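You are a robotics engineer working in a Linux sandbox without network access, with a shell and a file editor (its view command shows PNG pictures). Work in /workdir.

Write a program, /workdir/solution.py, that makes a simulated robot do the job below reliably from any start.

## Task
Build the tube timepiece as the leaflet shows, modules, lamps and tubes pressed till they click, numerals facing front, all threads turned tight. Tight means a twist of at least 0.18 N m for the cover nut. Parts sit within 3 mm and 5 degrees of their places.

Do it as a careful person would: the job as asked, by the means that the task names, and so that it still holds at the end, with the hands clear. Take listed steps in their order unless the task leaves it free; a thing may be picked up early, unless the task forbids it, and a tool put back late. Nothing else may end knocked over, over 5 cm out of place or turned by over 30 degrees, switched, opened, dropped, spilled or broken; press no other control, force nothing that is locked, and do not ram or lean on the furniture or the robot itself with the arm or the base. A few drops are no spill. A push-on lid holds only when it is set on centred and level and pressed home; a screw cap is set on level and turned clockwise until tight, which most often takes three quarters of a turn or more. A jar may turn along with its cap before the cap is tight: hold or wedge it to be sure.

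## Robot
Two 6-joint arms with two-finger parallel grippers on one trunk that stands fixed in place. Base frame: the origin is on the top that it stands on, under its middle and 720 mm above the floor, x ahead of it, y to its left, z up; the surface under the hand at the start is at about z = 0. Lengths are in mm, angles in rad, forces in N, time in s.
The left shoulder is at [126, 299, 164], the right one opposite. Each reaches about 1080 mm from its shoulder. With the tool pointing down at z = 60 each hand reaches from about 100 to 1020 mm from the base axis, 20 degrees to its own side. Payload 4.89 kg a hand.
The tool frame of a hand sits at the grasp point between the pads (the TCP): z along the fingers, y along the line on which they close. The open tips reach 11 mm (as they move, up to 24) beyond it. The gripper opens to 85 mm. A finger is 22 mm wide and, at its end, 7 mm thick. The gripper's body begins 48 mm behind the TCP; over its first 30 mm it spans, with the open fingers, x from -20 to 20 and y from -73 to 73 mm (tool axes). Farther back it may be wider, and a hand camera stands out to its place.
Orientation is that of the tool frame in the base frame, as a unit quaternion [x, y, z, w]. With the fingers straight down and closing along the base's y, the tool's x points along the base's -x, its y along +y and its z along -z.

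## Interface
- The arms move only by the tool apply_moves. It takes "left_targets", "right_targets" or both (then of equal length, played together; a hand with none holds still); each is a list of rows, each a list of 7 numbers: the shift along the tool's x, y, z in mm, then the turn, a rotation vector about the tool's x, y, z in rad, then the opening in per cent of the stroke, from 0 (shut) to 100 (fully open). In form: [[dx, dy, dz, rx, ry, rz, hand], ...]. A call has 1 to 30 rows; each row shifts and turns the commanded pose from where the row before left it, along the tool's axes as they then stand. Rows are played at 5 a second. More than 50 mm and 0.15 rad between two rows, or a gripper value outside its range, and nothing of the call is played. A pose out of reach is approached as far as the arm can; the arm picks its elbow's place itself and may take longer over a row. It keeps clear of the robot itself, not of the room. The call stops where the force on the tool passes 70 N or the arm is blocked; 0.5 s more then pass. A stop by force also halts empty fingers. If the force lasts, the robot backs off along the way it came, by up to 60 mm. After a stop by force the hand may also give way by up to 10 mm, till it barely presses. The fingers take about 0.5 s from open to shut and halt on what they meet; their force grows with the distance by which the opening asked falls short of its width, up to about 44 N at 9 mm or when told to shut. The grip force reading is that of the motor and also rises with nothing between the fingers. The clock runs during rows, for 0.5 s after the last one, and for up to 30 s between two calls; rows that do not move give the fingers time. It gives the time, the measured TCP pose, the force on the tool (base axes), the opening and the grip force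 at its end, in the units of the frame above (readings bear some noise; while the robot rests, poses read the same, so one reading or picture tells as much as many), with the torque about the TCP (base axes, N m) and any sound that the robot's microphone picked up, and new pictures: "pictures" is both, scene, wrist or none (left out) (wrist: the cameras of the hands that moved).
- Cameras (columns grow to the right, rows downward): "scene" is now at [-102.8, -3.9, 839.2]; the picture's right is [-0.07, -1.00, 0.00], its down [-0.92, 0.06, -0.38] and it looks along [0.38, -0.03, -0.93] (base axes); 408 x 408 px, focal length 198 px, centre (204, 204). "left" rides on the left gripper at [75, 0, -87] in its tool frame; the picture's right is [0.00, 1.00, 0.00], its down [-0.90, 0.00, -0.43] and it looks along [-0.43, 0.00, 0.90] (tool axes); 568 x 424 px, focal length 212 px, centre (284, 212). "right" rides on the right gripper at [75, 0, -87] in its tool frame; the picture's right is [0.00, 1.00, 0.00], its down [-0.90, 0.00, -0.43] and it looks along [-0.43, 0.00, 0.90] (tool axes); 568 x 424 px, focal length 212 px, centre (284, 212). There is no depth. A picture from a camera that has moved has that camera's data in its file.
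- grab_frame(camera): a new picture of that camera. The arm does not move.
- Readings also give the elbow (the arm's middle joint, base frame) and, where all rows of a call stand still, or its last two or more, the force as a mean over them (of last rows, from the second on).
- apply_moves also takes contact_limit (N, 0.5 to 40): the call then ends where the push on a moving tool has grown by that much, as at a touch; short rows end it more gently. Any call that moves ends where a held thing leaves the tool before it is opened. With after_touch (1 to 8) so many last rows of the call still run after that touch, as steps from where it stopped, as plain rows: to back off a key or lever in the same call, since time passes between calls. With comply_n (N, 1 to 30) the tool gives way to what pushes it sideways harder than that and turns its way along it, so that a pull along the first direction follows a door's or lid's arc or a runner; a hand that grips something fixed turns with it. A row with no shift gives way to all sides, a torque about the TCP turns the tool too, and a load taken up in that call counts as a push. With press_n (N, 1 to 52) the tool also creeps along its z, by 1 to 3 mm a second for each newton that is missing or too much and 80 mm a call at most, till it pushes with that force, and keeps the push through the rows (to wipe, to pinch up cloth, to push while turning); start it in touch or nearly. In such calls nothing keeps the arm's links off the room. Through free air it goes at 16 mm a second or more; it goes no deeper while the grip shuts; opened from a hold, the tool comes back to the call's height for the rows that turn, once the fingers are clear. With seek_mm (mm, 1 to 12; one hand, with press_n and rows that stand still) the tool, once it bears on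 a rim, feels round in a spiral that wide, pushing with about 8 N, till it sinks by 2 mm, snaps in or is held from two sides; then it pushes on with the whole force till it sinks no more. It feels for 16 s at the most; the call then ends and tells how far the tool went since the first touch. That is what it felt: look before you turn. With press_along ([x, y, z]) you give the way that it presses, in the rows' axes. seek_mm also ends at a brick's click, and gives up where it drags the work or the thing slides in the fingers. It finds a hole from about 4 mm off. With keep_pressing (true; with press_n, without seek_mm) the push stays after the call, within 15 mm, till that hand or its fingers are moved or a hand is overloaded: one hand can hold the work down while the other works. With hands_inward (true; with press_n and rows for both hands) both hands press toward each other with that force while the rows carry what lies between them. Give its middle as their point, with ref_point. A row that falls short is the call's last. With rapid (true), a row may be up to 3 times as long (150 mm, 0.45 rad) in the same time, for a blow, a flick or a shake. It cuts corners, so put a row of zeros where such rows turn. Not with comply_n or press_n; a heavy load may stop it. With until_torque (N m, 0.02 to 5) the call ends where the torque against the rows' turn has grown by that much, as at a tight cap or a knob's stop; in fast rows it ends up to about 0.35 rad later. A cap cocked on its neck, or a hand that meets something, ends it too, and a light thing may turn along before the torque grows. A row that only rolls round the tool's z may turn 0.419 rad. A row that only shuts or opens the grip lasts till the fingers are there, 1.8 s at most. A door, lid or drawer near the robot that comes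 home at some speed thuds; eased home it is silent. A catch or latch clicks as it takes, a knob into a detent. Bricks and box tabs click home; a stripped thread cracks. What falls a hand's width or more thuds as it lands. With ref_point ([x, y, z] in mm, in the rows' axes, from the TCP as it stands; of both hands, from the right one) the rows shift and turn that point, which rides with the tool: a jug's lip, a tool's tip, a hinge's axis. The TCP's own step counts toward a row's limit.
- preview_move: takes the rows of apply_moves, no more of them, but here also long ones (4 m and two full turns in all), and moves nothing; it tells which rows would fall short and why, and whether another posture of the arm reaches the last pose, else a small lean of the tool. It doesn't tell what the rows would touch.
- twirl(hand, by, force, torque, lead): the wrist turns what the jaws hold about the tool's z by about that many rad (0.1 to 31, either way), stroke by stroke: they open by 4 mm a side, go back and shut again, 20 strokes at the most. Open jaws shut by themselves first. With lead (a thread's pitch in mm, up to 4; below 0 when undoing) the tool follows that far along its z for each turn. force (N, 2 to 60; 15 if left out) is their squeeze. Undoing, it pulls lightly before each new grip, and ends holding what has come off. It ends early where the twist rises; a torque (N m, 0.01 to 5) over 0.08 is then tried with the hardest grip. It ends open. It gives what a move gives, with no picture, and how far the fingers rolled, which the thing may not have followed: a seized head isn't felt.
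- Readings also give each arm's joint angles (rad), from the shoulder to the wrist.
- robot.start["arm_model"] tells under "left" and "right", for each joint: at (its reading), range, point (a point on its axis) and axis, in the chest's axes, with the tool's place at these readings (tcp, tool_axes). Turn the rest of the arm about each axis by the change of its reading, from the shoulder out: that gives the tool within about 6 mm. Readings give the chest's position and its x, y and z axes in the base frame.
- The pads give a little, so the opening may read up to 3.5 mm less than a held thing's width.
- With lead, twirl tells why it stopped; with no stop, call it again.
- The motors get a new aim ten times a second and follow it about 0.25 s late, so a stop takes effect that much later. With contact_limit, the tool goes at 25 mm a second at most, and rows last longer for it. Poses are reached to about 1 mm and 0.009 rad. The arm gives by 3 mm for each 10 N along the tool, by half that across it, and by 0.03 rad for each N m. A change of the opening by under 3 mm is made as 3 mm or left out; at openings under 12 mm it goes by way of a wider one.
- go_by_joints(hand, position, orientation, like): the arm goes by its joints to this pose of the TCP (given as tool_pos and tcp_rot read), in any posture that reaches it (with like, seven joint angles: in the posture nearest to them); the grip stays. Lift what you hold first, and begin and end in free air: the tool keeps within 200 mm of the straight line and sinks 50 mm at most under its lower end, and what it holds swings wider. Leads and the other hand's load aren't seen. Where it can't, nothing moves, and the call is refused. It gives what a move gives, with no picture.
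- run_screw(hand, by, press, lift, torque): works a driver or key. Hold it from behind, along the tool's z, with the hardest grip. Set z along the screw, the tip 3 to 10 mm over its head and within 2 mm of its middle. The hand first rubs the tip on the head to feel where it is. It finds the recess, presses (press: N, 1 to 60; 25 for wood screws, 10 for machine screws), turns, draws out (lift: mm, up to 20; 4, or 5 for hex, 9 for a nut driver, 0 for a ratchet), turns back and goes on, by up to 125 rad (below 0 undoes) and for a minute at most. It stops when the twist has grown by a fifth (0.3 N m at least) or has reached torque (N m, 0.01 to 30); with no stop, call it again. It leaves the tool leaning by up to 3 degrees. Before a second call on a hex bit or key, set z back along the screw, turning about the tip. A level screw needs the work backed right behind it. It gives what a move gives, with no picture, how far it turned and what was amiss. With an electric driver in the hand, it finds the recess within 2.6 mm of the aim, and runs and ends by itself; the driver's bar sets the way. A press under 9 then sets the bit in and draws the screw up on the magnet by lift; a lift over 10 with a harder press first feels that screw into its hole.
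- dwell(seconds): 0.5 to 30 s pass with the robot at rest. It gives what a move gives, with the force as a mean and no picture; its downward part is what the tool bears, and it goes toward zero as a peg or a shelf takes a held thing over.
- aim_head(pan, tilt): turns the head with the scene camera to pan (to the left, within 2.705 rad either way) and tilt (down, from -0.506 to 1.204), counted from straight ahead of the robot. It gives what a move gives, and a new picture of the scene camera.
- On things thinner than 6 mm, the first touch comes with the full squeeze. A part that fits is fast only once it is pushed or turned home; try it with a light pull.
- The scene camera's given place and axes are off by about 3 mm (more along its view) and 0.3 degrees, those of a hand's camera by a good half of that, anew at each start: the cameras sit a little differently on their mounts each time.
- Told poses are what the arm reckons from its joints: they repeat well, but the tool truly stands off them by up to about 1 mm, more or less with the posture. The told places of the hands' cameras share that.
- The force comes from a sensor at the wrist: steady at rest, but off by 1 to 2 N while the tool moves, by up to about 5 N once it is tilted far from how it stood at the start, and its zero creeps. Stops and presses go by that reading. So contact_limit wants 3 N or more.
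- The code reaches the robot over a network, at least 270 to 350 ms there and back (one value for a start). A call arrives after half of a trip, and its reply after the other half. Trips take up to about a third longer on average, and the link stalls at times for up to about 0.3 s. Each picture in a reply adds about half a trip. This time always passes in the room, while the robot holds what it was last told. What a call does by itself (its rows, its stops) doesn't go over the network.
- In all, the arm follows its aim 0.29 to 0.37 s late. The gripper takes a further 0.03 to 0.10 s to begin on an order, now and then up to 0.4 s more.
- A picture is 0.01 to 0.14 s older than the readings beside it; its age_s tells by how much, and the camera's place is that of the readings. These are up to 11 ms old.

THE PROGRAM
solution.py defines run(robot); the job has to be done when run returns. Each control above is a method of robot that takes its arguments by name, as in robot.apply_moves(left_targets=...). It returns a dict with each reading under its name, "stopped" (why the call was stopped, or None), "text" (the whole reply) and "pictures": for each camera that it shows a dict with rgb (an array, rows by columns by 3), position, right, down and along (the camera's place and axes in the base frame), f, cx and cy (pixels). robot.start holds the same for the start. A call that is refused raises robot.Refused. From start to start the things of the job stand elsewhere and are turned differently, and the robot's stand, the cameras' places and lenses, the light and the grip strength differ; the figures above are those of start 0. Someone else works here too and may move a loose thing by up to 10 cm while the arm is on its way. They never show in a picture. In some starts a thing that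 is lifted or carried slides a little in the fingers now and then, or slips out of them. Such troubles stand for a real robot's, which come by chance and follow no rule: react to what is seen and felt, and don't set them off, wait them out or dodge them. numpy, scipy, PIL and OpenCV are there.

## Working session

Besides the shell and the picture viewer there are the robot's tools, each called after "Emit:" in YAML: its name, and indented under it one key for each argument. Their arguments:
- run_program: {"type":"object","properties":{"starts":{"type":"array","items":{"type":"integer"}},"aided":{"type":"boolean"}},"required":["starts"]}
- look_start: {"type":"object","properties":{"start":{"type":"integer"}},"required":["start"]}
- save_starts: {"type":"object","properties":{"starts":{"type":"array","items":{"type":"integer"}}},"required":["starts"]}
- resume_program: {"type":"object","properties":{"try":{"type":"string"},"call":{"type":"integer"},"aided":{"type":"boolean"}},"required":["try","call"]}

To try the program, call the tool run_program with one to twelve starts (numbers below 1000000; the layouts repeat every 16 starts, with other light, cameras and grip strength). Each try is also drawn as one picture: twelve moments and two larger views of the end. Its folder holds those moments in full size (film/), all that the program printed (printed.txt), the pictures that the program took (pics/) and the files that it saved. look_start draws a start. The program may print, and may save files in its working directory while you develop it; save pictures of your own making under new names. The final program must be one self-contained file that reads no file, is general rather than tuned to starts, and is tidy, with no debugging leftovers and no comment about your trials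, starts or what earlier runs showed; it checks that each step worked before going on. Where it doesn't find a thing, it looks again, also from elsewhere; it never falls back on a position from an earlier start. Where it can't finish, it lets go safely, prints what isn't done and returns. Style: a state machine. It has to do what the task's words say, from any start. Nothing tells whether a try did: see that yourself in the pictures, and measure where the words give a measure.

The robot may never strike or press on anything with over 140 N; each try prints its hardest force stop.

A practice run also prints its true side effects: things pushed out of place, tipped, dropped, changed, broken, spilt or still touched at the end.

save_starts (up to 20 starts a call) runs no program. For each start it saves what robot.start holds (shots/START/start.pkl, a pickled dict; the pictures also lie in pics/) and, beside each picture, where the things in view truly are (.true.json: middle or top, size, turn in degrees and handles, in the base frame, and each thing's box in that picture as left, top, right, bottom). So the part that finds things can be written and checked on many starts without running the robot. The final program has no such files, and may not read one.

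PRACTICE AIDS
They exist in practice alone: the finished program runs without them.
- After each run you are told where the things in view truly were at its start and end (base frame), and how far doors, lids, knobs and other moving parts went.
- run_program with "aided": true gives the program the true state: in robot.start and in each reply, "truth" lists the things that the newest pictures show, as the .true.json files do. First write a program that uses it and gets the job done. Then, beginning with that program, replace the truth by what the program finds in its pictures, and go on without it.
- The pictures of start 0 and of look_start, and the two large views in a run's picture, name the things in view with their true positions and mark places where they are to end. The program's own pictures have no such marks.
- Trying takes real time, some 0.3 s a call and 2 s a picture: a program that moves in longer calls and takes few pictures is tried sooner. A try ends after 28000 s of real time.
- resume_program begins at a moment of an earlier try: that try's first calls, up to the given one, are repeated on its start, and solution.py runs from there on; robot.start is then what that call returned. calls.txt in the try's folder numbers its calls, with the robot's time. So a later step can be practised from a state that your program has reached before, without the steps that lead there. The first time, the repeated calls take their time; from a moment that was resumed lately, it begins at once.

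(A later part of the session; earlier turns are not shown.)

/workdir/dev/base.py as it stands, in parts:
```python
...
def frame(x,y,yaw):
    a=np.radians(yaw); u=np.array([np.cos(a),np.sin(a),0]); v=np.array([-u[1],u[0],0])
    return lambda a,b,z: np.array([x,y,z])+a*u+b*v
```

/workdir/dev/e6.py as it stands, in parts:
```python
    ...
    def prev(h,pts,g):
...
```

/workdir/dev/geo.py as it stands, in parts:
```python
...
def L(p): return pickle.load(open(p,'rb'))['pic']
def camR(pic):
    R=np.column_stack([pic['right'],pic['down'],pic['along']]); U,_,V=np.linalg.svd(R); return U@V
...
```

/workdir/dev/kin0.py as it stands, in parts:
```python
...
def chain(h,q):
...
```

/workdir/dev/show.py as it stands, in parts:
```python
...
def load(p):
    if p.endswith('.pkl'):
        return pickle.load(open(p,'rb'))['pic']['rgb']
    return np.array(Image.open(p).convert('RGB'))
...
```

```bash
cd /workdir && python -c "
import pickle,numpy as np
for s in range(16):
    d=pickle.load(open(f'shots/{s}/start.pkl','rb'))
    print(s,d['left_tool_pos'],d['right_tool_pos'],d['left_joint angles'],d['right_joint angles'],d['chest position'],round(d['pictures']['left']['f']),round(d['pictures']['right']['f']),round(d['pictures']['scene']['f']))
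m=d['arm_model']
for h in m:
    print(h)
    for k,v in (m[h].items() if isinstance(m[h],dict) else enumerate(m[h])): print('  ',k,v)
" | cut -c1-900
```

```text
0 [440.0, 474.8, 335.0] [467.7, 82.7, 264.7] [-0.499, -0.316, 0.0, 1.862, 1.546, 1.571, -0.501] [0.681, 0.349, 0.0, 1.367, 1.716, 1.571, 0.681] [-0.1, 0.0, 163.9] 212 212 198
1 [574.7, 534.9, 263.9] [554.0, -89.3, 316.1] [-0.476, 0.063, 0.0, 1.721, 1.784, 1.571, -0.476] [0.361, 0.208, 0.0, 1.419, 1.628, 1.571, 0.363] [-0.0, -0.1, 164.1] 212 212 201
2 [204.5, 788.3, 354.1] [386.1, 41.1, 342.8] [-1.541, -0.283, 0.0, 1.792, 1.51, 1.571, -1.541] [0.716, 0.134, 0.0, 1.438, 1.571, 1.571, 0.716] [0.1, -0.1, 164.0] 212 212 155
3 [163.1, 676.9, 251.6] [473.3, 37.4, 310.8] [-1.693, -0.627, 0.0, 2.236, 1.609, 1.573, -1.695] [0.616, 0.262, 0.0, 1.365, 1.627, 1.571, 0.616] [0.1, -0.1, 164.1] 212 212 180
4 [372.1, 419.4, 270.3] [557.8, -61.2, 322.0] [-0.442, -0.517, 0.0, 2.142, 1.627, 1.571, -0.443] [0.405, 0.255, 0.0, 1.346, 1.599, 1.571, 0.405] [-0.0, -0.0, 163.9] 212 212 168
5 [635.4, 317.0, 274.4] [468.1, -76.9, 352.7] [-0.054, 0.195, 0.0, 1.541, 1.737, 1.571, -0.052] [0.443, 0.056, 0.0, 1.497, 1.553, 1.569, 0.442] [-0.0, -0.0, 164.0] 212 212 168
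6 [308.0, 784.5, 361.6] [474.3, 18.8, 291.6] [-1.283, -0.169, 0.0, 1.688, 1.518, 1.569, -1.283] [0.59, 0.234, 0.0, 1.449, 1.684, 1.571, 0.59] [0.1, 0.2, 164.0] 212 212 194
7 [381.7, 411.3, 262.8] [474.4, 14.0, 268.2] [-0.401, -0.483, 0.0, 2.145, 1.662, 1.571, -0.401] [0.583, 0.234, 0.0, 1.51, 1.745, 1.569, 0.581] [-0.3, -0.1, 164.1] 212 212 182
8 [467.0, 492.3, 294.7] [450.4, -470.0, 321.8] [-0.504, -0.234, 0.0, 1.909, 1.674, 1.571, -0.504] [-0.475, -0.291, 0.0, 1.881, 1.59, 1.571, -0.473] [-0.2, -0.1, 164.0] 212 212 180
9 [534.0, 357.7, 264.4] [535.6, -167.4, 325.4] [-0.154, -0.058, 0.0, 1.84, 1.782, 1.571, -0.154] [0.237, 0.07, 0.0, 1.553, 1.623, 1.571, 0.237] [-0.1, -0.1, 163.9] 212 212 168
10 [350.4, 892.1, 284.9] [387.4, 32.2, 321.7] [-1.264, 0.119, 0.0, 1.604, 1.723, 1.571, -1.264] [0.702, 0.12, 0.0, 1.508, 1.627, 1.571, 0.703] [0.0, 0.2, 164.0] 212 212 176
11 [407.6, 534.8, 307.2] [388.5, 17.1, 329.3] [-0.695, -0.363, 0.0, 1.965, 1.602, 1.571, -0.693] [0.679, 0.091, 0.0, 1.52, 1.613, 1.571, 0.679] [0.2, 0.0, 164.1] 212 212 159
12 [335.0, 450.8, 280.4] [552.9, 95.7, 248.7] [-0.616, -0.625, 0.0, 2.161, 1.532, 1.573, -0.62] [0.62, 0.518, 0.0, 1.161, 1.679, 1.571, 0.62] [0.0, 0.0, 164.0] 212 212 195
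13 [425.4, 533.7, 351.6] [472.9, 42.0, 302.4] [-0.66, -0.318, 0.0, 1.822, 1.504, 1.571, -0.66] [0.623, 0.271, 0.0, 1.374, 1.644, 1.571, 0.623] [0.1, 0.1, 164.1] 212 212 156
14 [427.5, 552.8, 256.0] [473.9, 24.0, 296.2] [-0.698, -0.281, 0.0, 2.042, 1.761, 1.571, -0.698] [0.599, 0.243, 0.0, 1.426, 1.669, 1.571, 0.597] [0.1, 0.2, 164.0] 212 212 185
15 [553.6, 450.6, 299.0] [471.9, -51.2, 277.4] [-0.337, -0.03, 0.0, 1.723, 1.691, 1.571, -0.337] [0.485, 0.119, 0.0, 1.623, 1.74, 1.571, 0.485] [-0.0, 0.1, 164.0] 212 212 174
left
   at [-0.3365, -0.02985, 0.00017, 1.72247, 1.69175, 1.57027, -0.33755]
   range [[-2.96706, 2.96706], [-1.65806, 1.95477], [0.0, 0.0], [0.03491, 2.86234], [-1.15192, 4.76475], [-2.96706, 2.96706], [-3.05433, 3.05433]]
   point [[60.0, 420.0, 0.0], [105.6, 289.7, 0.0], [105.6, 289.7, 0.0], [50.3, 409.2, 424.8], [417.6, 537.7, 377.2], [459.5, 417.8, 377.2], [553.9, 450.8, 277.2]]
   axis [[0.0, 0.0, -1.0], [-0.3302, 0.9439, 0.0], [0.0, 0.0, 0.0], [-0.3302, 0.9439, 0.0], [0.3302, -0.9439, 0.0], [0.9439, 0.3302, -0.0007], [0.0005, 0.0008, 1.0]]
   slides [False, False, False, False, False, False, False]
   tcp [553.8, 450.7, 135.1]
   tool_axes [[-1.0, 0.0009, 0.0005], [0.0009, 1.0, -0.0008], [-0.0005, -0.0008, -1.0]]
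right
   at [0.48503, 0.11851, 0.0, 1.62281, 1.74079, 1.56992, 0.48538]
   range [[-2.96706, 2.96706], [-1.65806, 1.95477], [0.0, 0.0], [0.03491, 2.86234], [-1.15192, 4.76475], [-2.96706, 2.96706], [-3.05433, 3.05433]]
   point [[60.0, -420.0, 0.0], [-4.3, -297.9, 0.0], [-4.3, -297.9, 0.0], [101.2, -390.4, 422.1], [442.9, -210.2, 355.5], [383.7, -97.9, 355.5], [472.1, -51.2, 255.4]]
   axis [[0.0, 0.0, 1.0], [-0.4663, 0.8846, 0.0], [0.0, 0.0, 0.0], [-0.4663, 0.8846, 0.0], [0.4663, -0.8846, 0.0], [-0.8846, -0.4663, 0.0006], [-0.001, 0.0004, -1.0]]
   slides [False, False, False, False, False, False, False]
   tcp [471.9, -51.2, 113.4]
   tool_axes [[-1.0, 0.0003, 0.001], [0.0003, 1.0, 0.0004], [-0.001, 0.0004, -1.0]]
```

```bash
cd /workdir && python dev/show.py b runs/005_start{0,1,2,3,4,5,6,7}/S0.pkl runs/006_start{8,9,10,11,12,13,14,15}/S0.pkl -c 4 -s 1.15 --crop 0,20,408,290 -g 0.8
```

```text
(no output)
```

View /workdir/view/b.png

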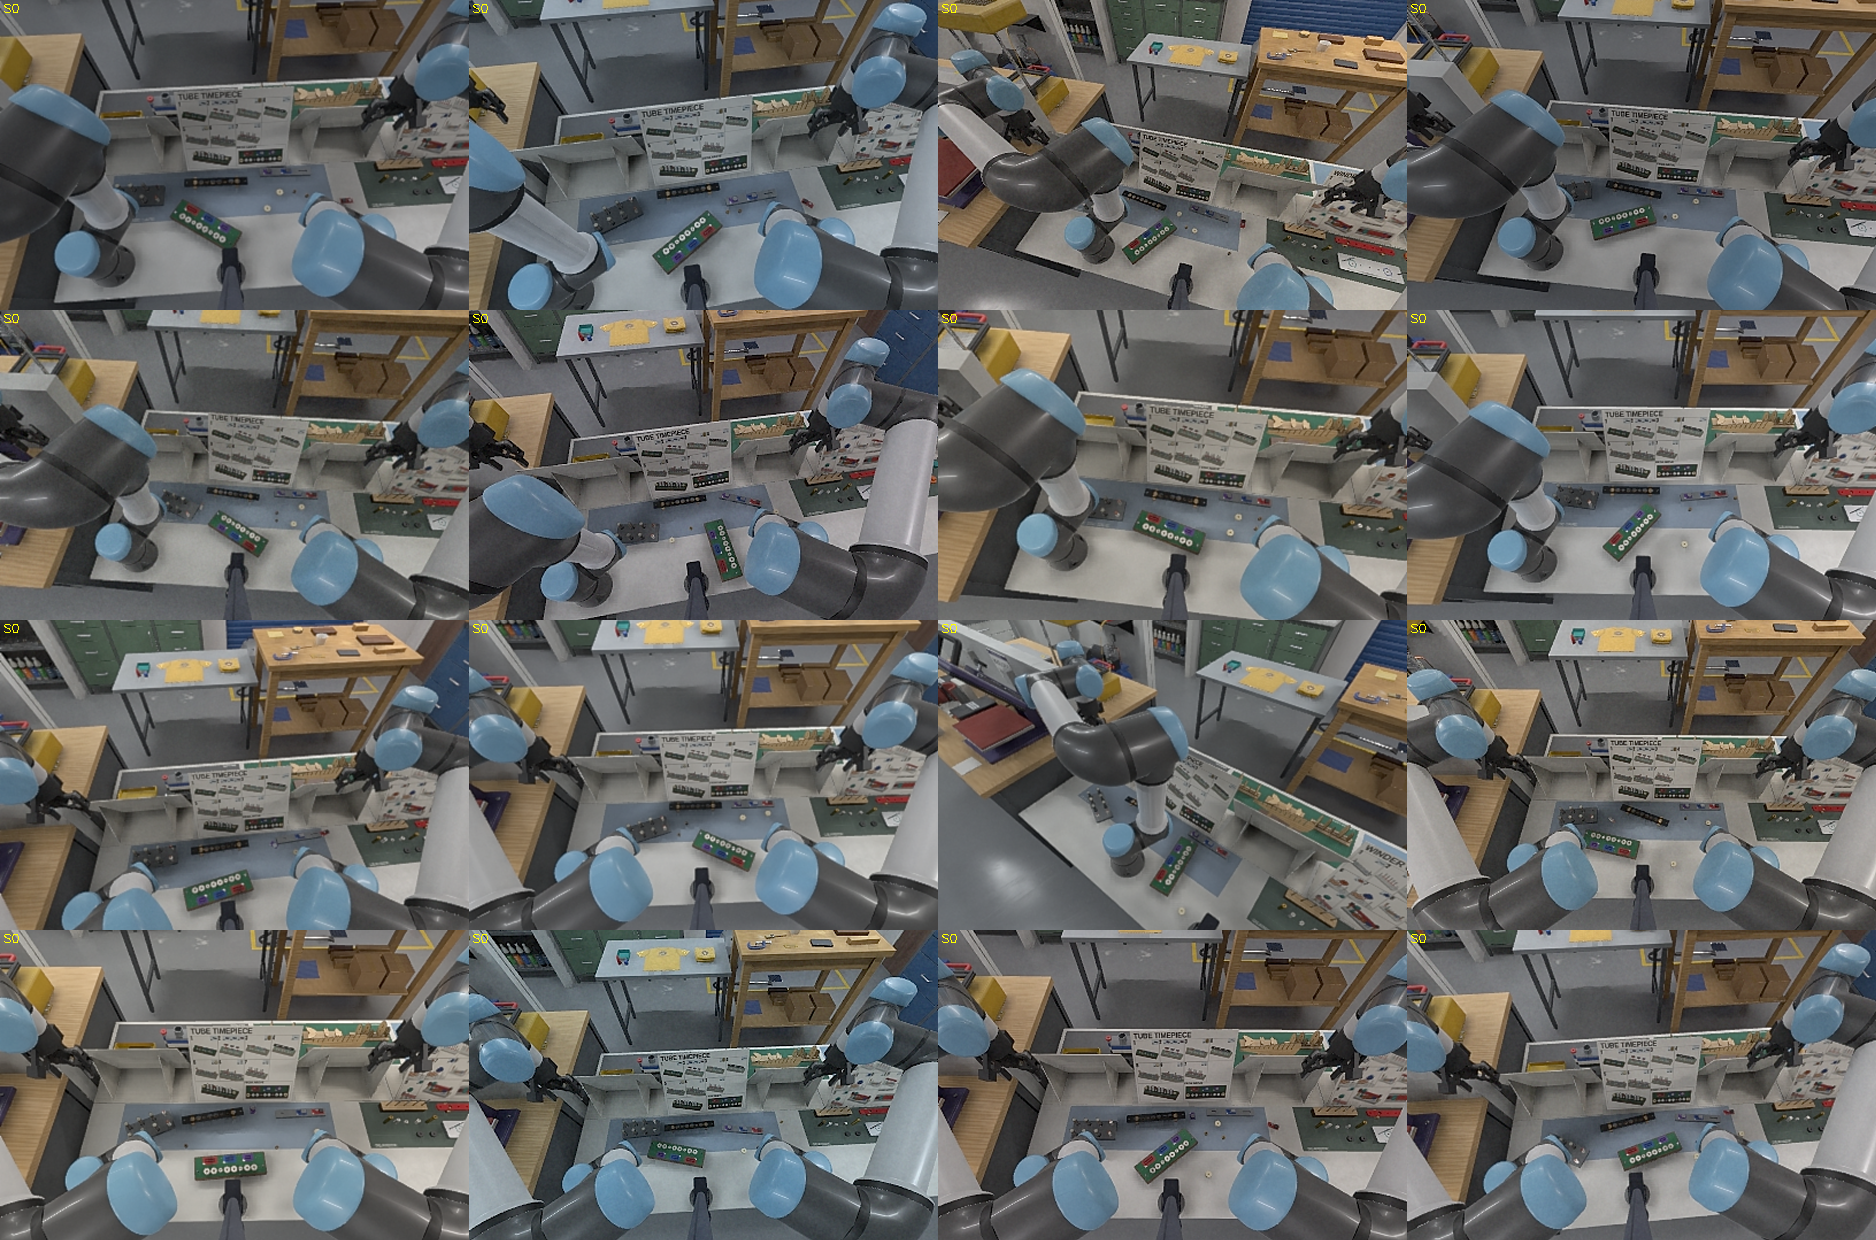

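```bash
mkdir -p /workdir/src && cd /workdir && cat > src/a_head.py <<'EOF'
"""Builds the tube timepiece: modules, spacers, cover, nuts, lamps and tubes, in the leaflet's order.

Lengths are in mm. A pose is a 4 x 4 matrix in the base frame. One arm works at a time while the
other stands upright. Every part is measured with the hand camera before it is taken, measured again
in the hand against the plinth, set in by touch, and checked before the next one is begun.
"""
import itertools
import re
from dataclasses import dataclass, field

import cv2
import numpy as np
from scipy import ndimage
from scipy.spatial.transform import Rotation

HANDS = ('right', 'left')
X, Y, Z = np.eye(3)


# ---------------------------------------------------------------- poses

def pose(position=(0, 0, 0), rotation=np.eye(3)):
    result = np.eye(4)
    result[:3, :3], result[:3, 3] = rotation, position
    return result


def turn(axis, degrees):
    return pose(rotation=Rotation.from_rotvec(np.multiply(axis, np.radians(degrees))).as_matrix())


def upright(x, y, z=0.0, yaw=0.0):
    return pose((x, y, z)) @ turn(Z, yaw)


def shifted(frame, offset):
    return pose(offset) @ frame


def inverse(frame):
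    return pose(-frame[:3, :3].T @ frame[:3, 3], frame[:3, :3].T)


def carry(frame, points):
    return np.asarray(points, float) @ frame[:3, :3].T + frame[:3, 3]


def yaw_of(frame):
    return np.degrees(np.arctan2(frame[1, 0] - frame[0, 1], frame[0, 0] + frame[1, 1]))


def lean_of(frame):
    return np.degrees(np.arccos(np.clip(frame[2, 2], -1, 1)))


def wrap(degrees, period=360):
    return (degrees + period / 2) % period - period / 2


def angle_between(a, b):
    return np.degrees(np.arccos(np.clip((np.trace(a[:3, :3].T @ b[:3, :3]) - 1) / 2, -1, 1)))


def distance(a, b):
    return np.linalg.norm(a[:3, 3] - b[:3, 3])


DOWN = turn(Y, 180)
EOF
cat > src/b_arm.py <<'EOF'


# ---------------------------------------------------------------- the arms' geometry

SHOULDER = np.array([60.0, -420.0, 164.0])
MIRROR = {'right': np.diag([1.0, 1, 1, 1]), 'left': np.diag([1.0, -1, 1, 1])}
JOINT_LOW = np.array([-2.9, -1.55, 0.25, -1.05, 0.3, -3.0])
JOINT_HIGH = np.array([2.9, 1.85, 2.76, 4.6, 2.84, 3.0])
PARKED = np.array([1.57, 0.0, 0.6, 3.5, 1.57, 0.0])
LINKS = {'foot': (75, 2), 'column': (60, 3), 'shoulder': (60, 3), 'upper': (50, 10), 'elbow': (55, 3),
         'fore': (38, 11), 'wrist1': (40, 4), 'wrist2': (40, 4), 'gripper': (40, 6), 'knuckles': (23, 5),
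         'pads': (11, 3), 'camera': (20, 2)}
LINK_OF = np.repeat(np.arange(len(LINKS)), [count for _, count in LINKS.values()])
RADII = np.array([radius for radius, _ in LINKS.values()], float)[LINK_OF]
ALONG = np.concatenate([np.linspace(0, 1, count) for _, count in LINKS.values()])[:, None]
MAY_MEET = np.array([5, 5, 5, 6, 8, 8, 99, 99, 99, 99, 99, 99])[LINK_OF][:, None] <= LINK_OF
MAST = np.vstack([[[0, 0, 0, 45], [0, 0, 40, 45], [-110, 0, 840, 70]],
                  np.linspace([-50, 0, 90, 20], [-130, 0, 800, 20], 24)])


def forward(hand, q):
    """The tool's pose, and spheres that fill the arm, at the six joint angles q."""
    ahead = np.array([np.cos(q[0]), np.sin(q[0]), 0])
    side = np.array([-ahead[1], ahead[0], 0])
    pitch = q[1] + q[2] - q[3] + np.pi / 2
    upper, fore, wrist, level = (np.sin(a) * ahead + np.cos(a) * Z
                                 for a in (q[1], q[1] + q[2], pitch, pitch + np.pi / 2))
    shoulder = SHOULDER + 138 * side
    elbow = shoulder + 425 * upper - 131 * side
    first = elbow + 392 * fore
    second = first + 127 * side
    third = second + 100 * wrist
    z = level * np.sin(q[4]) + side * np.cos(q[4])
    x = (side * np.sin(q[4]) - level * np.cos(q[4])) * np.sin(q[5]) - wrist * np.cos(q[5])
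    y = (side * np.sin(q[4]) - level * np.cos(q[4])) * np.cos(q[5]) + wrist * np.sin(q[5])
    tcp = third + 242 * z
    ends = np.array([
        (SHOULDER - 164 * Z, SHOULDER - 100 * Z), (SHOULDER - 100 * Z, SHOULDER + 20 * Z),
        (shoulder - 100 * side, shoulder + 20 * side), (shoulder, shoulder + 400 * upper),
        (elbow + 20 * side, elbow + 140 * side), (elbow, first), (first - 20 * side, second),
        (second - 20 * wrist, third), (third - 20 * z, tcp - 85 * z),
        (tcp - 50 * (z + y), tcp - 50 * (z - y)), (tcp + 10 * z - 18 * y, tcp + 10 * z + 18 * y),
        (tcp + 80 * x - 100 * z - 10 * y, tcp + 80 * x - 100 * z + 10 * y)])[LINK_OF]
    mirror = MIRROR[hand]
    spheres = (ends[:, 0] + ALONG * (ends[:, 1] - ends[:, 0])) @ mirror[:3, :3]
    return mirror @ pose(tcp, np.column_stack([x, y, z])) @ mirror, spheres


def joints_for(hand, tool):
    """The joint angles of the elbow-up posture for this tool pose, or None if it is out of range."""
    tool = MIRROR[hand] @ tool @ MIRROR[hand]
    x, z = tool[:3, 0], tool[:3, 2]
    third = tool[:3, 3] - 242 * z - SHOULDER
    radius = np.hypot(third[0], third[1])
    if radius < 150:
        return None
    heading = wrap(np.arctan2(third[1], third[0]) - np.arcsin(134 / radius), 2 * np.pi)
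    ahead = np.array([np.cos(heading), np.sin(heading), 0])
    side = np.array([-ahead[1], ahead[0], 0])
    swing = np.arccos(np.clip(z @ side, -1, 1))
    pitch = np.arctan2(z @ ahead, z[2]) - np.pi / 2
    wrist = np.sin(pitch) * ahead + np.cos(pitch) * Z
    level = np.cos(pitch) * ahead - np.sin(pitch) * Z
    first = third - 100 * wrist
    cosine = ((first @ ahead) ** 2 + first[2] ** 2 - 425 ** 2 - 392 ** 2) / (2 * 425 * 392)
    if abs(cosine) > 1:
        return None
    bend = np.arccos(cosine)
    lift = np.arctan2(first @ ahead, first[2]) - np.arctan2(392 * np.sin(bend), 425 + 392 * cosine)
    roll = np.arctan2(x @ (side * np.sin(swing) - level * np.cos(swing)), -x @ wrist)
    q = np.array([heading, lift, bend, (lift + bend + np.pi / 2 - pitch + 1.3) % (2 * np.pi) - 1.3, swing, roll])
    return q if np.all((q >= JOINT_LOW) & (q <= JOINT_HIGH)) else None


def gaps(a, b):
    return np.sqrt(np.maximum((a * a).sum(1)[:, None] + (b * b).sum(1) - 2 * a @ b.T, 0))


def self_clearance(spheres, others):
    """How much room an arm has beyond what the robot keeps from itself."""
    return min((gaps(spheres, spheres) - RADII[:, None] - RADII)[MAY_MEET].min() - 30,
               (gaps(spheres, others) - RADII[:, None] - RADII).min() - 35,
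               (gaps(spheres, MAST[:, :3]) - RADII[:, None] - MAST[:, 3]).min() - 20)
EOF
cat > dev/t1.py <<'EOF'
import sys; sys.path.insert(0,'/workdir/dev')
exec(open('/workdir/src/a_head.py').read()); exec(open('/workdir/src/b_arm.py').read())
import kin0,time
rng=np.random.default_rng(0)
for h in HANDS:
    e=0
    for i in range(200):
        q=rng.uniform(JOINT_LOW,JOINT_HIGH)
        T,s=forward(h,q); c=kin0.chain(h,np.insert(q,2,0))
        e=max(e,np.abs(T[:3,:3]-c['R']).max(),np.abs(T[:3,3]-c['p']).max())
        q2=joints_for(h,T)
        if q2 is not None: e=max(e,np.abs(forward(h,q2)[0]-T).max())
    print(e)
t=time.time()
o=forward('left',PARKED)[1]
for i in range(1000):
    T,s=forward('right',joints_for('right',upright(300,0,50)@DOWN)); c=self_clearance(s,o)
print(time.time()-t,c,forward('left',PARKED)[0].round(2),self_clearance(o,forward('right',PARKED)[1]))
EOF
python dev/t1.py
```

```text
5.258016244624741e-13
6.821210263296962e-13
0.22164225578308105 54.376599299283185 [[ 0.00000e+00  1.00000e+00 -0.00000e+00 -7.40500e+01]
 [-9.70000e-01  0.00000e+00 -2.40000e-01  2.37750e+02]
 [-2.40000e-01  0.00000e+00  9.70000e-01  1.17143e+03]
 [ 0.00000e+00  0.00000e+00  0.00000e+00  1.00000e+00]] 46.412080275871546
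```

```bash
cd /workdir && cat > dev/x_body.py <<'EOF'

import pickle, json
np.set_printoptions(precision=2, suppress=True, linewidth=200)
def told(reply, hand):
    return pose(reply[hand + '_tool_pos'], Rotation.from_quat(reply[hand + '_tcp_rot']).as_matrix())
def rows_for(start, path, opening):
    rows = []
    for goal in path:
        step = inverse(start) @ goal
        rows.append([*map(float, step[:3, 3]), *map(float, Rotation.from_matrix(step[:3, :3]).as_rotvec()), opening / 0.85])
        start = goal
    return rows
def joint_path(hand, qa, qb):
    for n in range(2, 200):
        P = [forward(hand, q)[0] for q in np.linspace(qa, qb, n)]
        if all(distance(a, b) < 48 and angle_between(a, b) < 8.3 for a, b in zip(P, P[1:])): return P[1:]
class B:
    def __init__(s, robot):
        s.r = robot; s.reply = robot.start; s.aim = {h: told(s.reply, h) for h in HANDS}; s.g = {h: 85 for h in HANDS}
    def to_q(s, h, q):
        P = joint_path(h, joints_for(h, s.aim[h]), q); rows = rows_for(s.aim[h], P, s.g[h]); s.aim[h] = P[-1]
        for i in range(0, len(rows), 30): s.reply = s.r.apply_moves(**{h + '_targets': rows[i:i + 30]})
        print(h, len(rows), s.reply['stopped'], s.reply['time_s'], s.reply[h + '_joint angles'], s.reply[h+'_ft_force'])
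EOF
cat > dev/e17.py <<'EOF'
def run(robot):
    b=B(robot); rng=np.random.default_rng(1)
    for h in ('right','left'):
        q=joints_for(h,b.aim[h]); q[1],q[2],q[3]=0,1.2,1.2; b.to_q(h,q); b.to_q(h,PARKED)
    pic=robot.aim_head(pan=0.0,tilt=1.15)['pictures']['scene']; pickle.dump(dict(pic=pic),open('S.pkl','wb'))
    h='right'; b.to_q(h,np.array([0.3,0,1.2,1.2,1.57,0])); b.to_q(h,joints_for(h,upright(380,-200,200)@DOWN))
    others=forward('left',PARKED)[1]; out=[]
    while len(out)<300:
        kind=len(out)%3
        c=[np.array([60,-420,0.]),np.array([60,420,0.]),np.zeros(3)][kind]
        az=np.radians([rng.uniform(-60,110),rng.uniform(-110,20),rng.uniform(-100,100)][kind]); d=np.array([np.cos(az),np.sin(az),0])
        tilt=rng.choice([0,15,30,45,60,-15,-30,-45] if kind==0 else [0,0,0,15,30,-15,-30]); yaw=rng.uniform(-180,180); z=rng.choice([25,45,65,90,130])
        Rm=turn(Z,yaw)@DOWN@turn(Y,tilt)
        rs=list(range([330,300,220][kind],[50,70,30][kind],-12))
        P=[shifted(Rm,c+d*r+z*Z) for r in rs]
        Q=[joints_for(h,p) for p in P]
        if Q[0] is None or self_clearance(forward(h,Q[0])[1],others)<25: continue
        n=next((i for i,q in enumerate(Q) if q is None or abs(q[5]-Q[max(i-1,0)][5])>1),len(Q))
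        P=P[:n]
        if self_clearance(forward(h,Q[n-1])[1],others)>15: continue
        lead=[forward(h,q)[0] for q in np.linspace(joints_for(h,b.aim[h]),Q[0],6)[1:-1]]
        g=float(rng.choice([30,45]))
        try: t=robot.preview_move(right_targets=rows_for(b.aim[h],lead+P,g))['text']
        except robot.Refused as e: print(e); continue
        out.append(dict(kind=kind,P=[p.tolist() for p in P],text=t,g=g,tilt=int(tilt)))
    json.dump(out,open('prev.json','w'))
EOF
cat src/a_head.py src/b_arm.py dev/x_body.py dev/e17.py > solution.py
```

```text
(no output)
```

Emit:
run_program:
  starts: [0]
  aided: true

```text
start 0: the program ran to its end; ended at 137 s after 308 calls; force stops 0; side effects: none; picture: runs/021_start0/film.png
truly, at the start (base frame, mm): clock plinth middle [188.0, 87.0, 26.0], turned -124.0 degrees; cover spacer middle [312.0, -278.0, 6.0], turned 169.0 degrees; clock cover middle [374.0, 40.0, 14.0], turned -92.0 degrees; controller module middle [405.0, -255.0, 16.0], turned -92.0 degrees; timekeeper module middle [408.0, -178.0, 16.0], turned -92.0 degrees; cover nut middle [310.0, -215.0, 8.0], turned 75.0 degrees; digit tube middle [307.0, 423.0, 39.0], turned -91.0 degrees; digit tube middle [359.0, 422.0, 39.0], turned -56.0 degrees; digit tube middle [306.0, 373.0, 39.0], turned -111.0 degrees; digit tube middle [358.0, 372.0, 39.0], turned -81.0 degrees; digit tube middle [305.0, 323.0, 39.0], turned -131.0 degrees; digit tube middle [357.0, 322.0, 39.0], turned -76.0 degrees; dot lamp middle [304.0, 273.0, 29.0], turned -91.0 degrees; dot lamp middle [356.0, 272.0, 29.0], turned -91.0 degrees; leaflet middle [539.0, -50.0, 133.0], turned -90.0 degrees; cover rest middle [374.0, 40.0, 6.0], turned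 -92.0 degrees
truly, at the end (base frame, mm): clock plinth middle [188.0, 87.0, 26.0], turned -124.0 degrees; cover spacer middle [312.0, -278.0, 6.0], turned 169.0 degrees; cover spacer middle [289.0, -324.0, 6.0], turned -17.0 degrees; clock cover middle [374.0, 40.0, 14.0], turned -92.0 degrees; supply module middle [257.0, -478.0, 10.0], turned 91.0 degrees; controller module middle [405.0, -255.0, 16.0], turned -92.0 degrees; timekeeper module middle [408.0, -178.0, 16.0], turned -92.0 degrees; cover nut middle [242.0, -156.0, 8.0], turned -41.0 degrees; cover nut middle [310.0, -215.0, 8.0], turned 75.0 degrees; digit tube middle [307.0, 423.0, 39.0], turned -91.0 degrees; digit tube middle [359.0, 422.0, 39.0], turned -56.0 degrees; digit tube middle [306.0, 373.0, 39.0], turned -111.0 degrees; digit tube middle [358.0, 372.0, 39.0], turned -81.0 degrees; digit tube middle [305.0, 323.0, 39.0], turned -131.0 degrees; digit tube middle [357.0, 322.0, 39.0], turned -76.0 degrees; dot lamp middle [304.0, 273.0, 29.0], turned -91.0 degrees
right 7 None 2.3 [0.681, -0.003, 0.0, 1.203, 1.203, 1.571, 0.681] [0.6, 0.3, -0.7]
right 25 None 8.4 [1.578, 0.003, 0.0, 0.595, 3.501, 1.573, -0.01] [3.4, -0.4, 0.1]
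left 5 None 10.5 [-0.499, 0.0, 0.0, 1.201, 1.197, 1.571, -0.501] [0.0, -0.1, -0.5]
left 34 None 19.4 [1.583, -0.002, 0.0, 0.604, 3.501, 1.573, -0.012] [-3.1, 5.3, -5.1]
right 27 None 27.4 [0.3, -0.003, 0.0, 1.204, 1.208, 1.567, 0.003] [0.6, -0.4, -0.7]
right 8 None 29.9 [0.25, -0.244, 0.0, 2.166, 1.922, 1.567, 0.255] [0.7, -0.1, -0.1]
```

```bash
cd /workdir; python dev/show.py b runs/021_start0/S.pkl -s 3 -g 0.8 --crop 0,30,408,330
```

```text
(no output)
```

View /workdir/view/b.png

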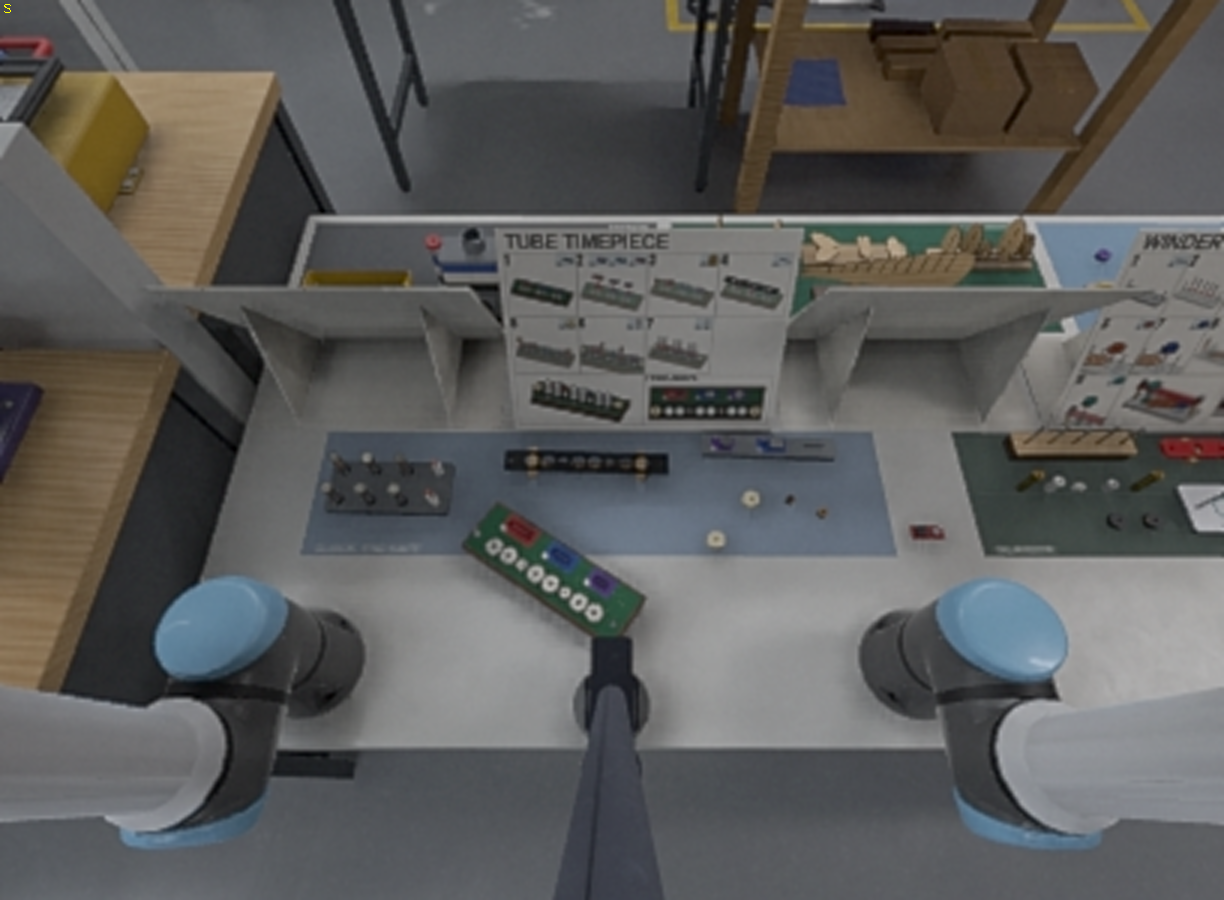

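```bash
cd /workdir && cat > dev/t2.py <<'EOF'
import sys; sys.path.insert(0,'/workdir/dev')
exec(open('/workdir/src/a_head.py').read()); exec(open('/workdir/src/b_arm.py').read())
from geo import *
import json
np.set_printoptions(precision=1,suppress=True,linewidth=200)
pic=L('runs/021_start0/S.pkl')
def hit(u,v,z):
    d=camR(pic)@[(u/3-pic['cx'])/pic['f'],(v/3+30-pic['cy'])/pic['f'],1]; p=np.array(pic['position']); return p+d*(z-p[2])/d[2]
for n,a in dict(ourtopL=(497,229,265),ourtopR=(800,228,265),ourfootL=(514,428,0),ourfootR=(778,428,0),LtopL=(148,288,265),LtopR=(470,288,265),RtopL=(820,289,265),RtopR=(1160,289,265),Lsup=(298,418,0),Lsup2=(448,420,0),Rsup=(832,420,0),matFL=(328,433,0),matFR=(873,432,0),matNL=(302,553,0),matNR=(896,555,0),gmat=(952,433,0),gmatN=(985,555,0),tabL=(205,570,0),tabback=(500,748,0)).items(): print(n,hit(*a))
D=json.load(open('runs/021_start0/prev.json')); others=forward('left',PARKED)[1]; names=list(LINKS)
res={}
for d in D:
    m=re.search(r'\(row (\d+): (.*?); short by ([\d.]+) mm and ([\d.]+)',d['text']); P=np.array(d['P'])
    if m:
        k=int(m[1])-5
        if k<1: continue
        T=P[k].copy(); T[:3,3]+=(P[k-1][:3,3]-P[k][:3,3])/12*float(m[3]); why=m[2][-10:]
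    else: T=P[-1]; why='ok'
    s=forward('right',joints_for('right',T))[1]
    A=np.where(MAY_MEET,gaps(s,s)-RADII[:,None]-RADII,999); B=gaps(s,others)-RADII[:,None]-RADII; C=gaps(s,MAST[:,:3])-RADII[:,None]-MAST[:,3]
    c=[]
    for tag,M in(('own',A),('oth',B),('mast',C)):
        i,j=np.unravel_index(M.argmin(),M.shape); c.append((M.min(),tag,names[LINK_OF[i]],names[LINK_OF[j]] if tag!='mast' else min(j,3)))
    c=min(c); res.setdefault((why=='ok',)+c[1:],[]).append(int(c[0]))
for k in sorted(res,key=str): print(k,sorted(res[k]))
EOF
python dev/t2.py
```

```text
ourtopL [592.6 155.5 265. ]
ourtopR [ 594.1 -256.1  265. ]
ourfootL [446.6 162.6   0. ]
ourfootR [ 446.1 -276.7    0. ]
LtopL [486.6 595.6 265. ]
LtopR [486.2 181.9 265. ]
RtopL [ 484.1 -267.5  265. ]
RtopR [ 483.6 -704.   265. ]
Lsup [466.7 526.2   0. ]
Lsup2 [462.5 274.1   0. ]
Rsup [ 461.8 -369.     0. ]
matFL [437.1 470.2   0. ]
matFR [ 438.2 -433.4    0. ]
matNL [224.2 468.3   0. ]
matNR [ 220.1 -429.    -0. ]
gmat [ 436.1 -564.     0. ]
gmatN [ 220.  -563.3    0. ]
tabL [197.2 607.4   0. ]
tabback [-52.1 148.1   0. ]
(False, 'mast', 'camera', 3) [3, 12, 15, 19, 24, 30, 32, 35]
(False, 'mast', 'camera', np.int64(1)) [5, 9, 16, 21]
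(False, 'mast', 'elbow', 3) [16, 54]
(False, 'mast', 'gripper', 3) [19]
(False, 'mast', 'knuckles', 3) [8, 12, 43, 44]
(False, 'mast', 'knuckles', np.int64(1)) [0, 1, 1, 3, 5, 5, 5, 6, 6, 8, 9, 9, 11, 11, 12, 12, 13, 14, 15, 16, 16, 16, 17, 17, 18, 19, 22, 24, 25, 30, 33, 33]
(False, 'mast', 'pads', np.int64(0)) [-4]
(False, 'mast', 'pads', np.int64(1)) [-17, -12, -8, -7, -3, -3, 1, 4, 5, 7, 7, 7, 8, 12, 13, 14, 16, 17, 20, 20, 21, 24, 26, 26, 30, 34, 38, 40, 44]
(False, 'mast', 'wrist1', 3) [28]
(False, 'mast', 'wrist2', 3) [2, 11, 15, 15, 17, 18, 19, 21, 22, 22, 28, 31, 32, 35, 37]
(False, 'oth', 'camera', 'column') [-3, -2, 0, 6, 6, 10, 10, 13, 13, 14, 14, 15, 17, 17, 18, 19, 20, 22, 22, 24, 26, 32]
(False, 'oth', 'camera', 'foot') [-9, -6, -4, 3]
(False, 'oth', 'gripper', 'column') [9, 20, 22, 22, 26, 28, 29, 30, 33, 34, 34, 40]
(False, 'oth', 'gripper', 'foot') [26, 30]
(False, 'oth', 'knuckles', 'column') [6, 13, 17, 18, 18, 19, 19, 20, 20, 21, 21, 21, 22, 22, 22, 23, 23, 24, 24, 25, 26, 27, 28, 29, 29, 37]
(False, 'oth', 'knuckles', 'foot') [12, 14, 17, 17, 18, 18, 19, 20, 20, 21, 22, 23, 24, 24, 25, 26, 26, 26, 29, 29, 31, 32, 34, 40, 43]
(False, 'oth', 'knuckles', 'shoulder') [25]
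(False, 'oth', 'pads', 'column') [14]
(False, 'oth', 'pads', 'foot') [20, 33, 37]
(False, 'oth', 'wrist2', 'column') [8]
(False, 'own', 'column', 'knuckles') [30]
(False, 'own', 'foot', 'knuckles') [39]
(False, 'own', 'foot', 'pads') [5, 12, 14, 20, 21, 22, 26, 26, 26, 27, 28, 30, 32, 35, 39, 41]
(False, 'own', 'shoulder', 'camera') [9, 10, 11, 15, 16, 16, 18, 19, 20, 21, 22, 23, 23, 24, 24, 24, 24, 25, 25, 26, 30, 31, 39]
(False, 'own', 'shoulder', 'knuckles') [21, 21, 23, 24, 24, 25, 26, 26, 26, 28, 28, 29, 30, 30, 31, 32, 33, 36, 36, 36, 37, 39, 44]
(False, 'own', 'shoulder', 'pads') [26, 32, 35, 37]
(True, 'mast', 'pads', np.int64(1)) [-19, -4, -3, 28, 31]
(True, 'oth', 'camera', 'column') [42]
(True, 'oth', 'camera', 'foot') [29]
(True, 'own', 'foot', 'pads') [41]
(True, 'own', 'shoulder', 'camera') [31, 35]
(True, 'own', 'shoulder', 'knuckles') [32]
(True, 'own', 'upper', 'wrist2') [38, 39, 39, 39, 39, 39, 40, 40, 40, 41, 41, 42, 42, 42, 43, 43, 43, 43, 43, 43, 43, 44, 44, 44, 44, 44]
```

```bash
cd /workdir && cat > dev/e18.py <<'EOF'
def run(robot):
    b=B(robot)
    for h in ('right','left'):
        q=joints_for(h,b.aim[h]); q[1],q[2],q[3]=0,1.2,1.2; b.to_q(h,q)
    h='left'; b.to_q(h,np.array([0.6,0,1.2,1.2,1.57,0]))
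    pic=robot.aim_head(pan=1.57,tilt=0.5)['pictures']['scene']; pickle.dump(dict(pic=pic),open('S.pkl','wb'))
    b.to_q('left',PARKED)
    pic=robot.aim_head(pan=1.57,tilt=0.5)['pictures']['scene']; pickle.dump(dict(pic=pic),open('S1.pkl','wb'))
    h='right'
    for k,(x,y,z) in enumerate(((380,200,450),(150,200,450))):
        T=pose((x,y,z))@turn(Z,90)@DOWN@turn(Y,-60)
        b.to_q(h,joints_for(h,T))
        pickle.dump(dict(pic=robot.grab_frame(camera=h)['pictures'][h]),open('H%d.pkl'%k,'wb'))
EOF
cat src/a_head.py src/b_arm.py dev/x_body.py dev/e18.py > solution.py
```

```text
(no output)
```

Emit:
run_program:
  starts: [0]
  aided: true

```text
start 0: the program ran to its end; ended at 17 s after 10 calls; force stops 0; side effects: none; picture: runs/022_start0/film.png
truly, at the start (base frame, mm): clock plinth middle [188.0, 87.0, 26.0], turned -124.0 degrees; cover spacer middle [312.0, -278.0, 6.0], turned 169.0 degrees; clock cover middle [374.0, 40.0, 14.0], turned -92.0 degrees; controller module middle [405.0, -255.0, 16.0], turned -92.0 degrees; timekeeper module middle [408.0, -178.0, 16.0], turned -92.0 degrees; cover nut middle [310.0, -215.0, 8.0], turned 75.0 degrees; digit tube middle [307.0, 423.0, 39.0], turned -91.0 degrees; digit tube middle [359.0, 422.0, 39.0], turned -56.0 degrees; digit tube middle [306.0, 373.0, 39.0], turned -111.0 degrees; digit tube middle [358.0, 372.0, 39.0], turned -81.0 degrees; digit tube middle [305.0, 323.0, 39.0], turned -131.0 degrees; digit tube middle [357.0, 322.0, 39.0], turned -76.0 degrees; dot lamp middle [304.0, 273.0, 29.0], turned -91.0 degrees; dot lamp middle [356.0, 272.0, 29.0], turned -91.0 degrees; leaflet middle [539.0, -50.0, 133.0], turned -90.0 degrees; cover rest middle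 [374.0, 40.0, 6.0], turned -92.0 degrees
truly, at the end (base frame, mm): clock plinth middle [188.0, 87.0, 26.0], turned -124.0 degrees; cover spacer middle [312.0, -278.0, 6.0], turned 169.0 degrees; cover spacer middle [289.0, -324.0, 6.0], turned -17.0 degrees; clock cover middle [374.0, 40.0, 14.0], turned -92.0 degrees; supply module middle [257.0, -478.0, 10.0], turned 91.0 degrees; controller module middle [405.0, -255.0, 16.0], turned -92.0 degrees; timekeeper module middle [408.0, -178.0, 16.0], turned -92.0 degrees; cover nut middle [242.0, -156.0, 8.0], turned -41.0 degrees; cover nut middle [310.0, -215.0, 8.0], turned 75.0 degrees; digit tube middle [307.0, 423.0, 39.0], turned -91.0 degrees; digit tube middle [359.0, 422.0, 39.0], turned -56.0 degrees; digit tube middle [306.0, 373.0, 39.0], turned -111.0 degrees; digit tube middle [358.0, 372.0, 39.0], turned -81.0 degrees; digit tube middle [305.0, 323.0, 39.0], turned -131.0 degrees; digit tube middle [357.0, 322.0, 39.0], turned -76.0 degrees; dot lamp middle [304.0, 273.0, 29.0], turned -91.0 degrees
right 7 None 2.2 [0.681, -0.005, 0.0, 1.204, 1.204, 1.571, 0.681] [0.3, 0.2, -0.6]
left 5 None 4.2 [-0.499, 0.0, 0.0, 1.201, 1.199, 1.571, -0.501] [-0.4, 0.0, 0.2]
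left 12 None 7.7 [0.538, 0.005, 0.0, 1.192, 1.182, 1.527, -0.026] [44.1, 34.1, 0.8]
left 25 None 11.4 [0.532, 0.005, 0.0, 1.19, 1.176, 1.517, -0.031] [44.4, 33.7, 0.1]
right 15 None 14.2 [0.688, -0.068, 0.0, 1.279, 1.272, 1.574, 0.648] [-44.6, -33.8, -0.3]
right 6 None 15.9 [0.688, -0.068, 0.0, 1.279, 1.272, 1.574, 0.648] [-44.8, -33.7, -0.3]
```

```bash
cd /workdir; python dev/show.py b runs/022_start0/{S,S1,H0,H1}.pkl -s 1.5 -g 0.8
```

```text
(no output)
```

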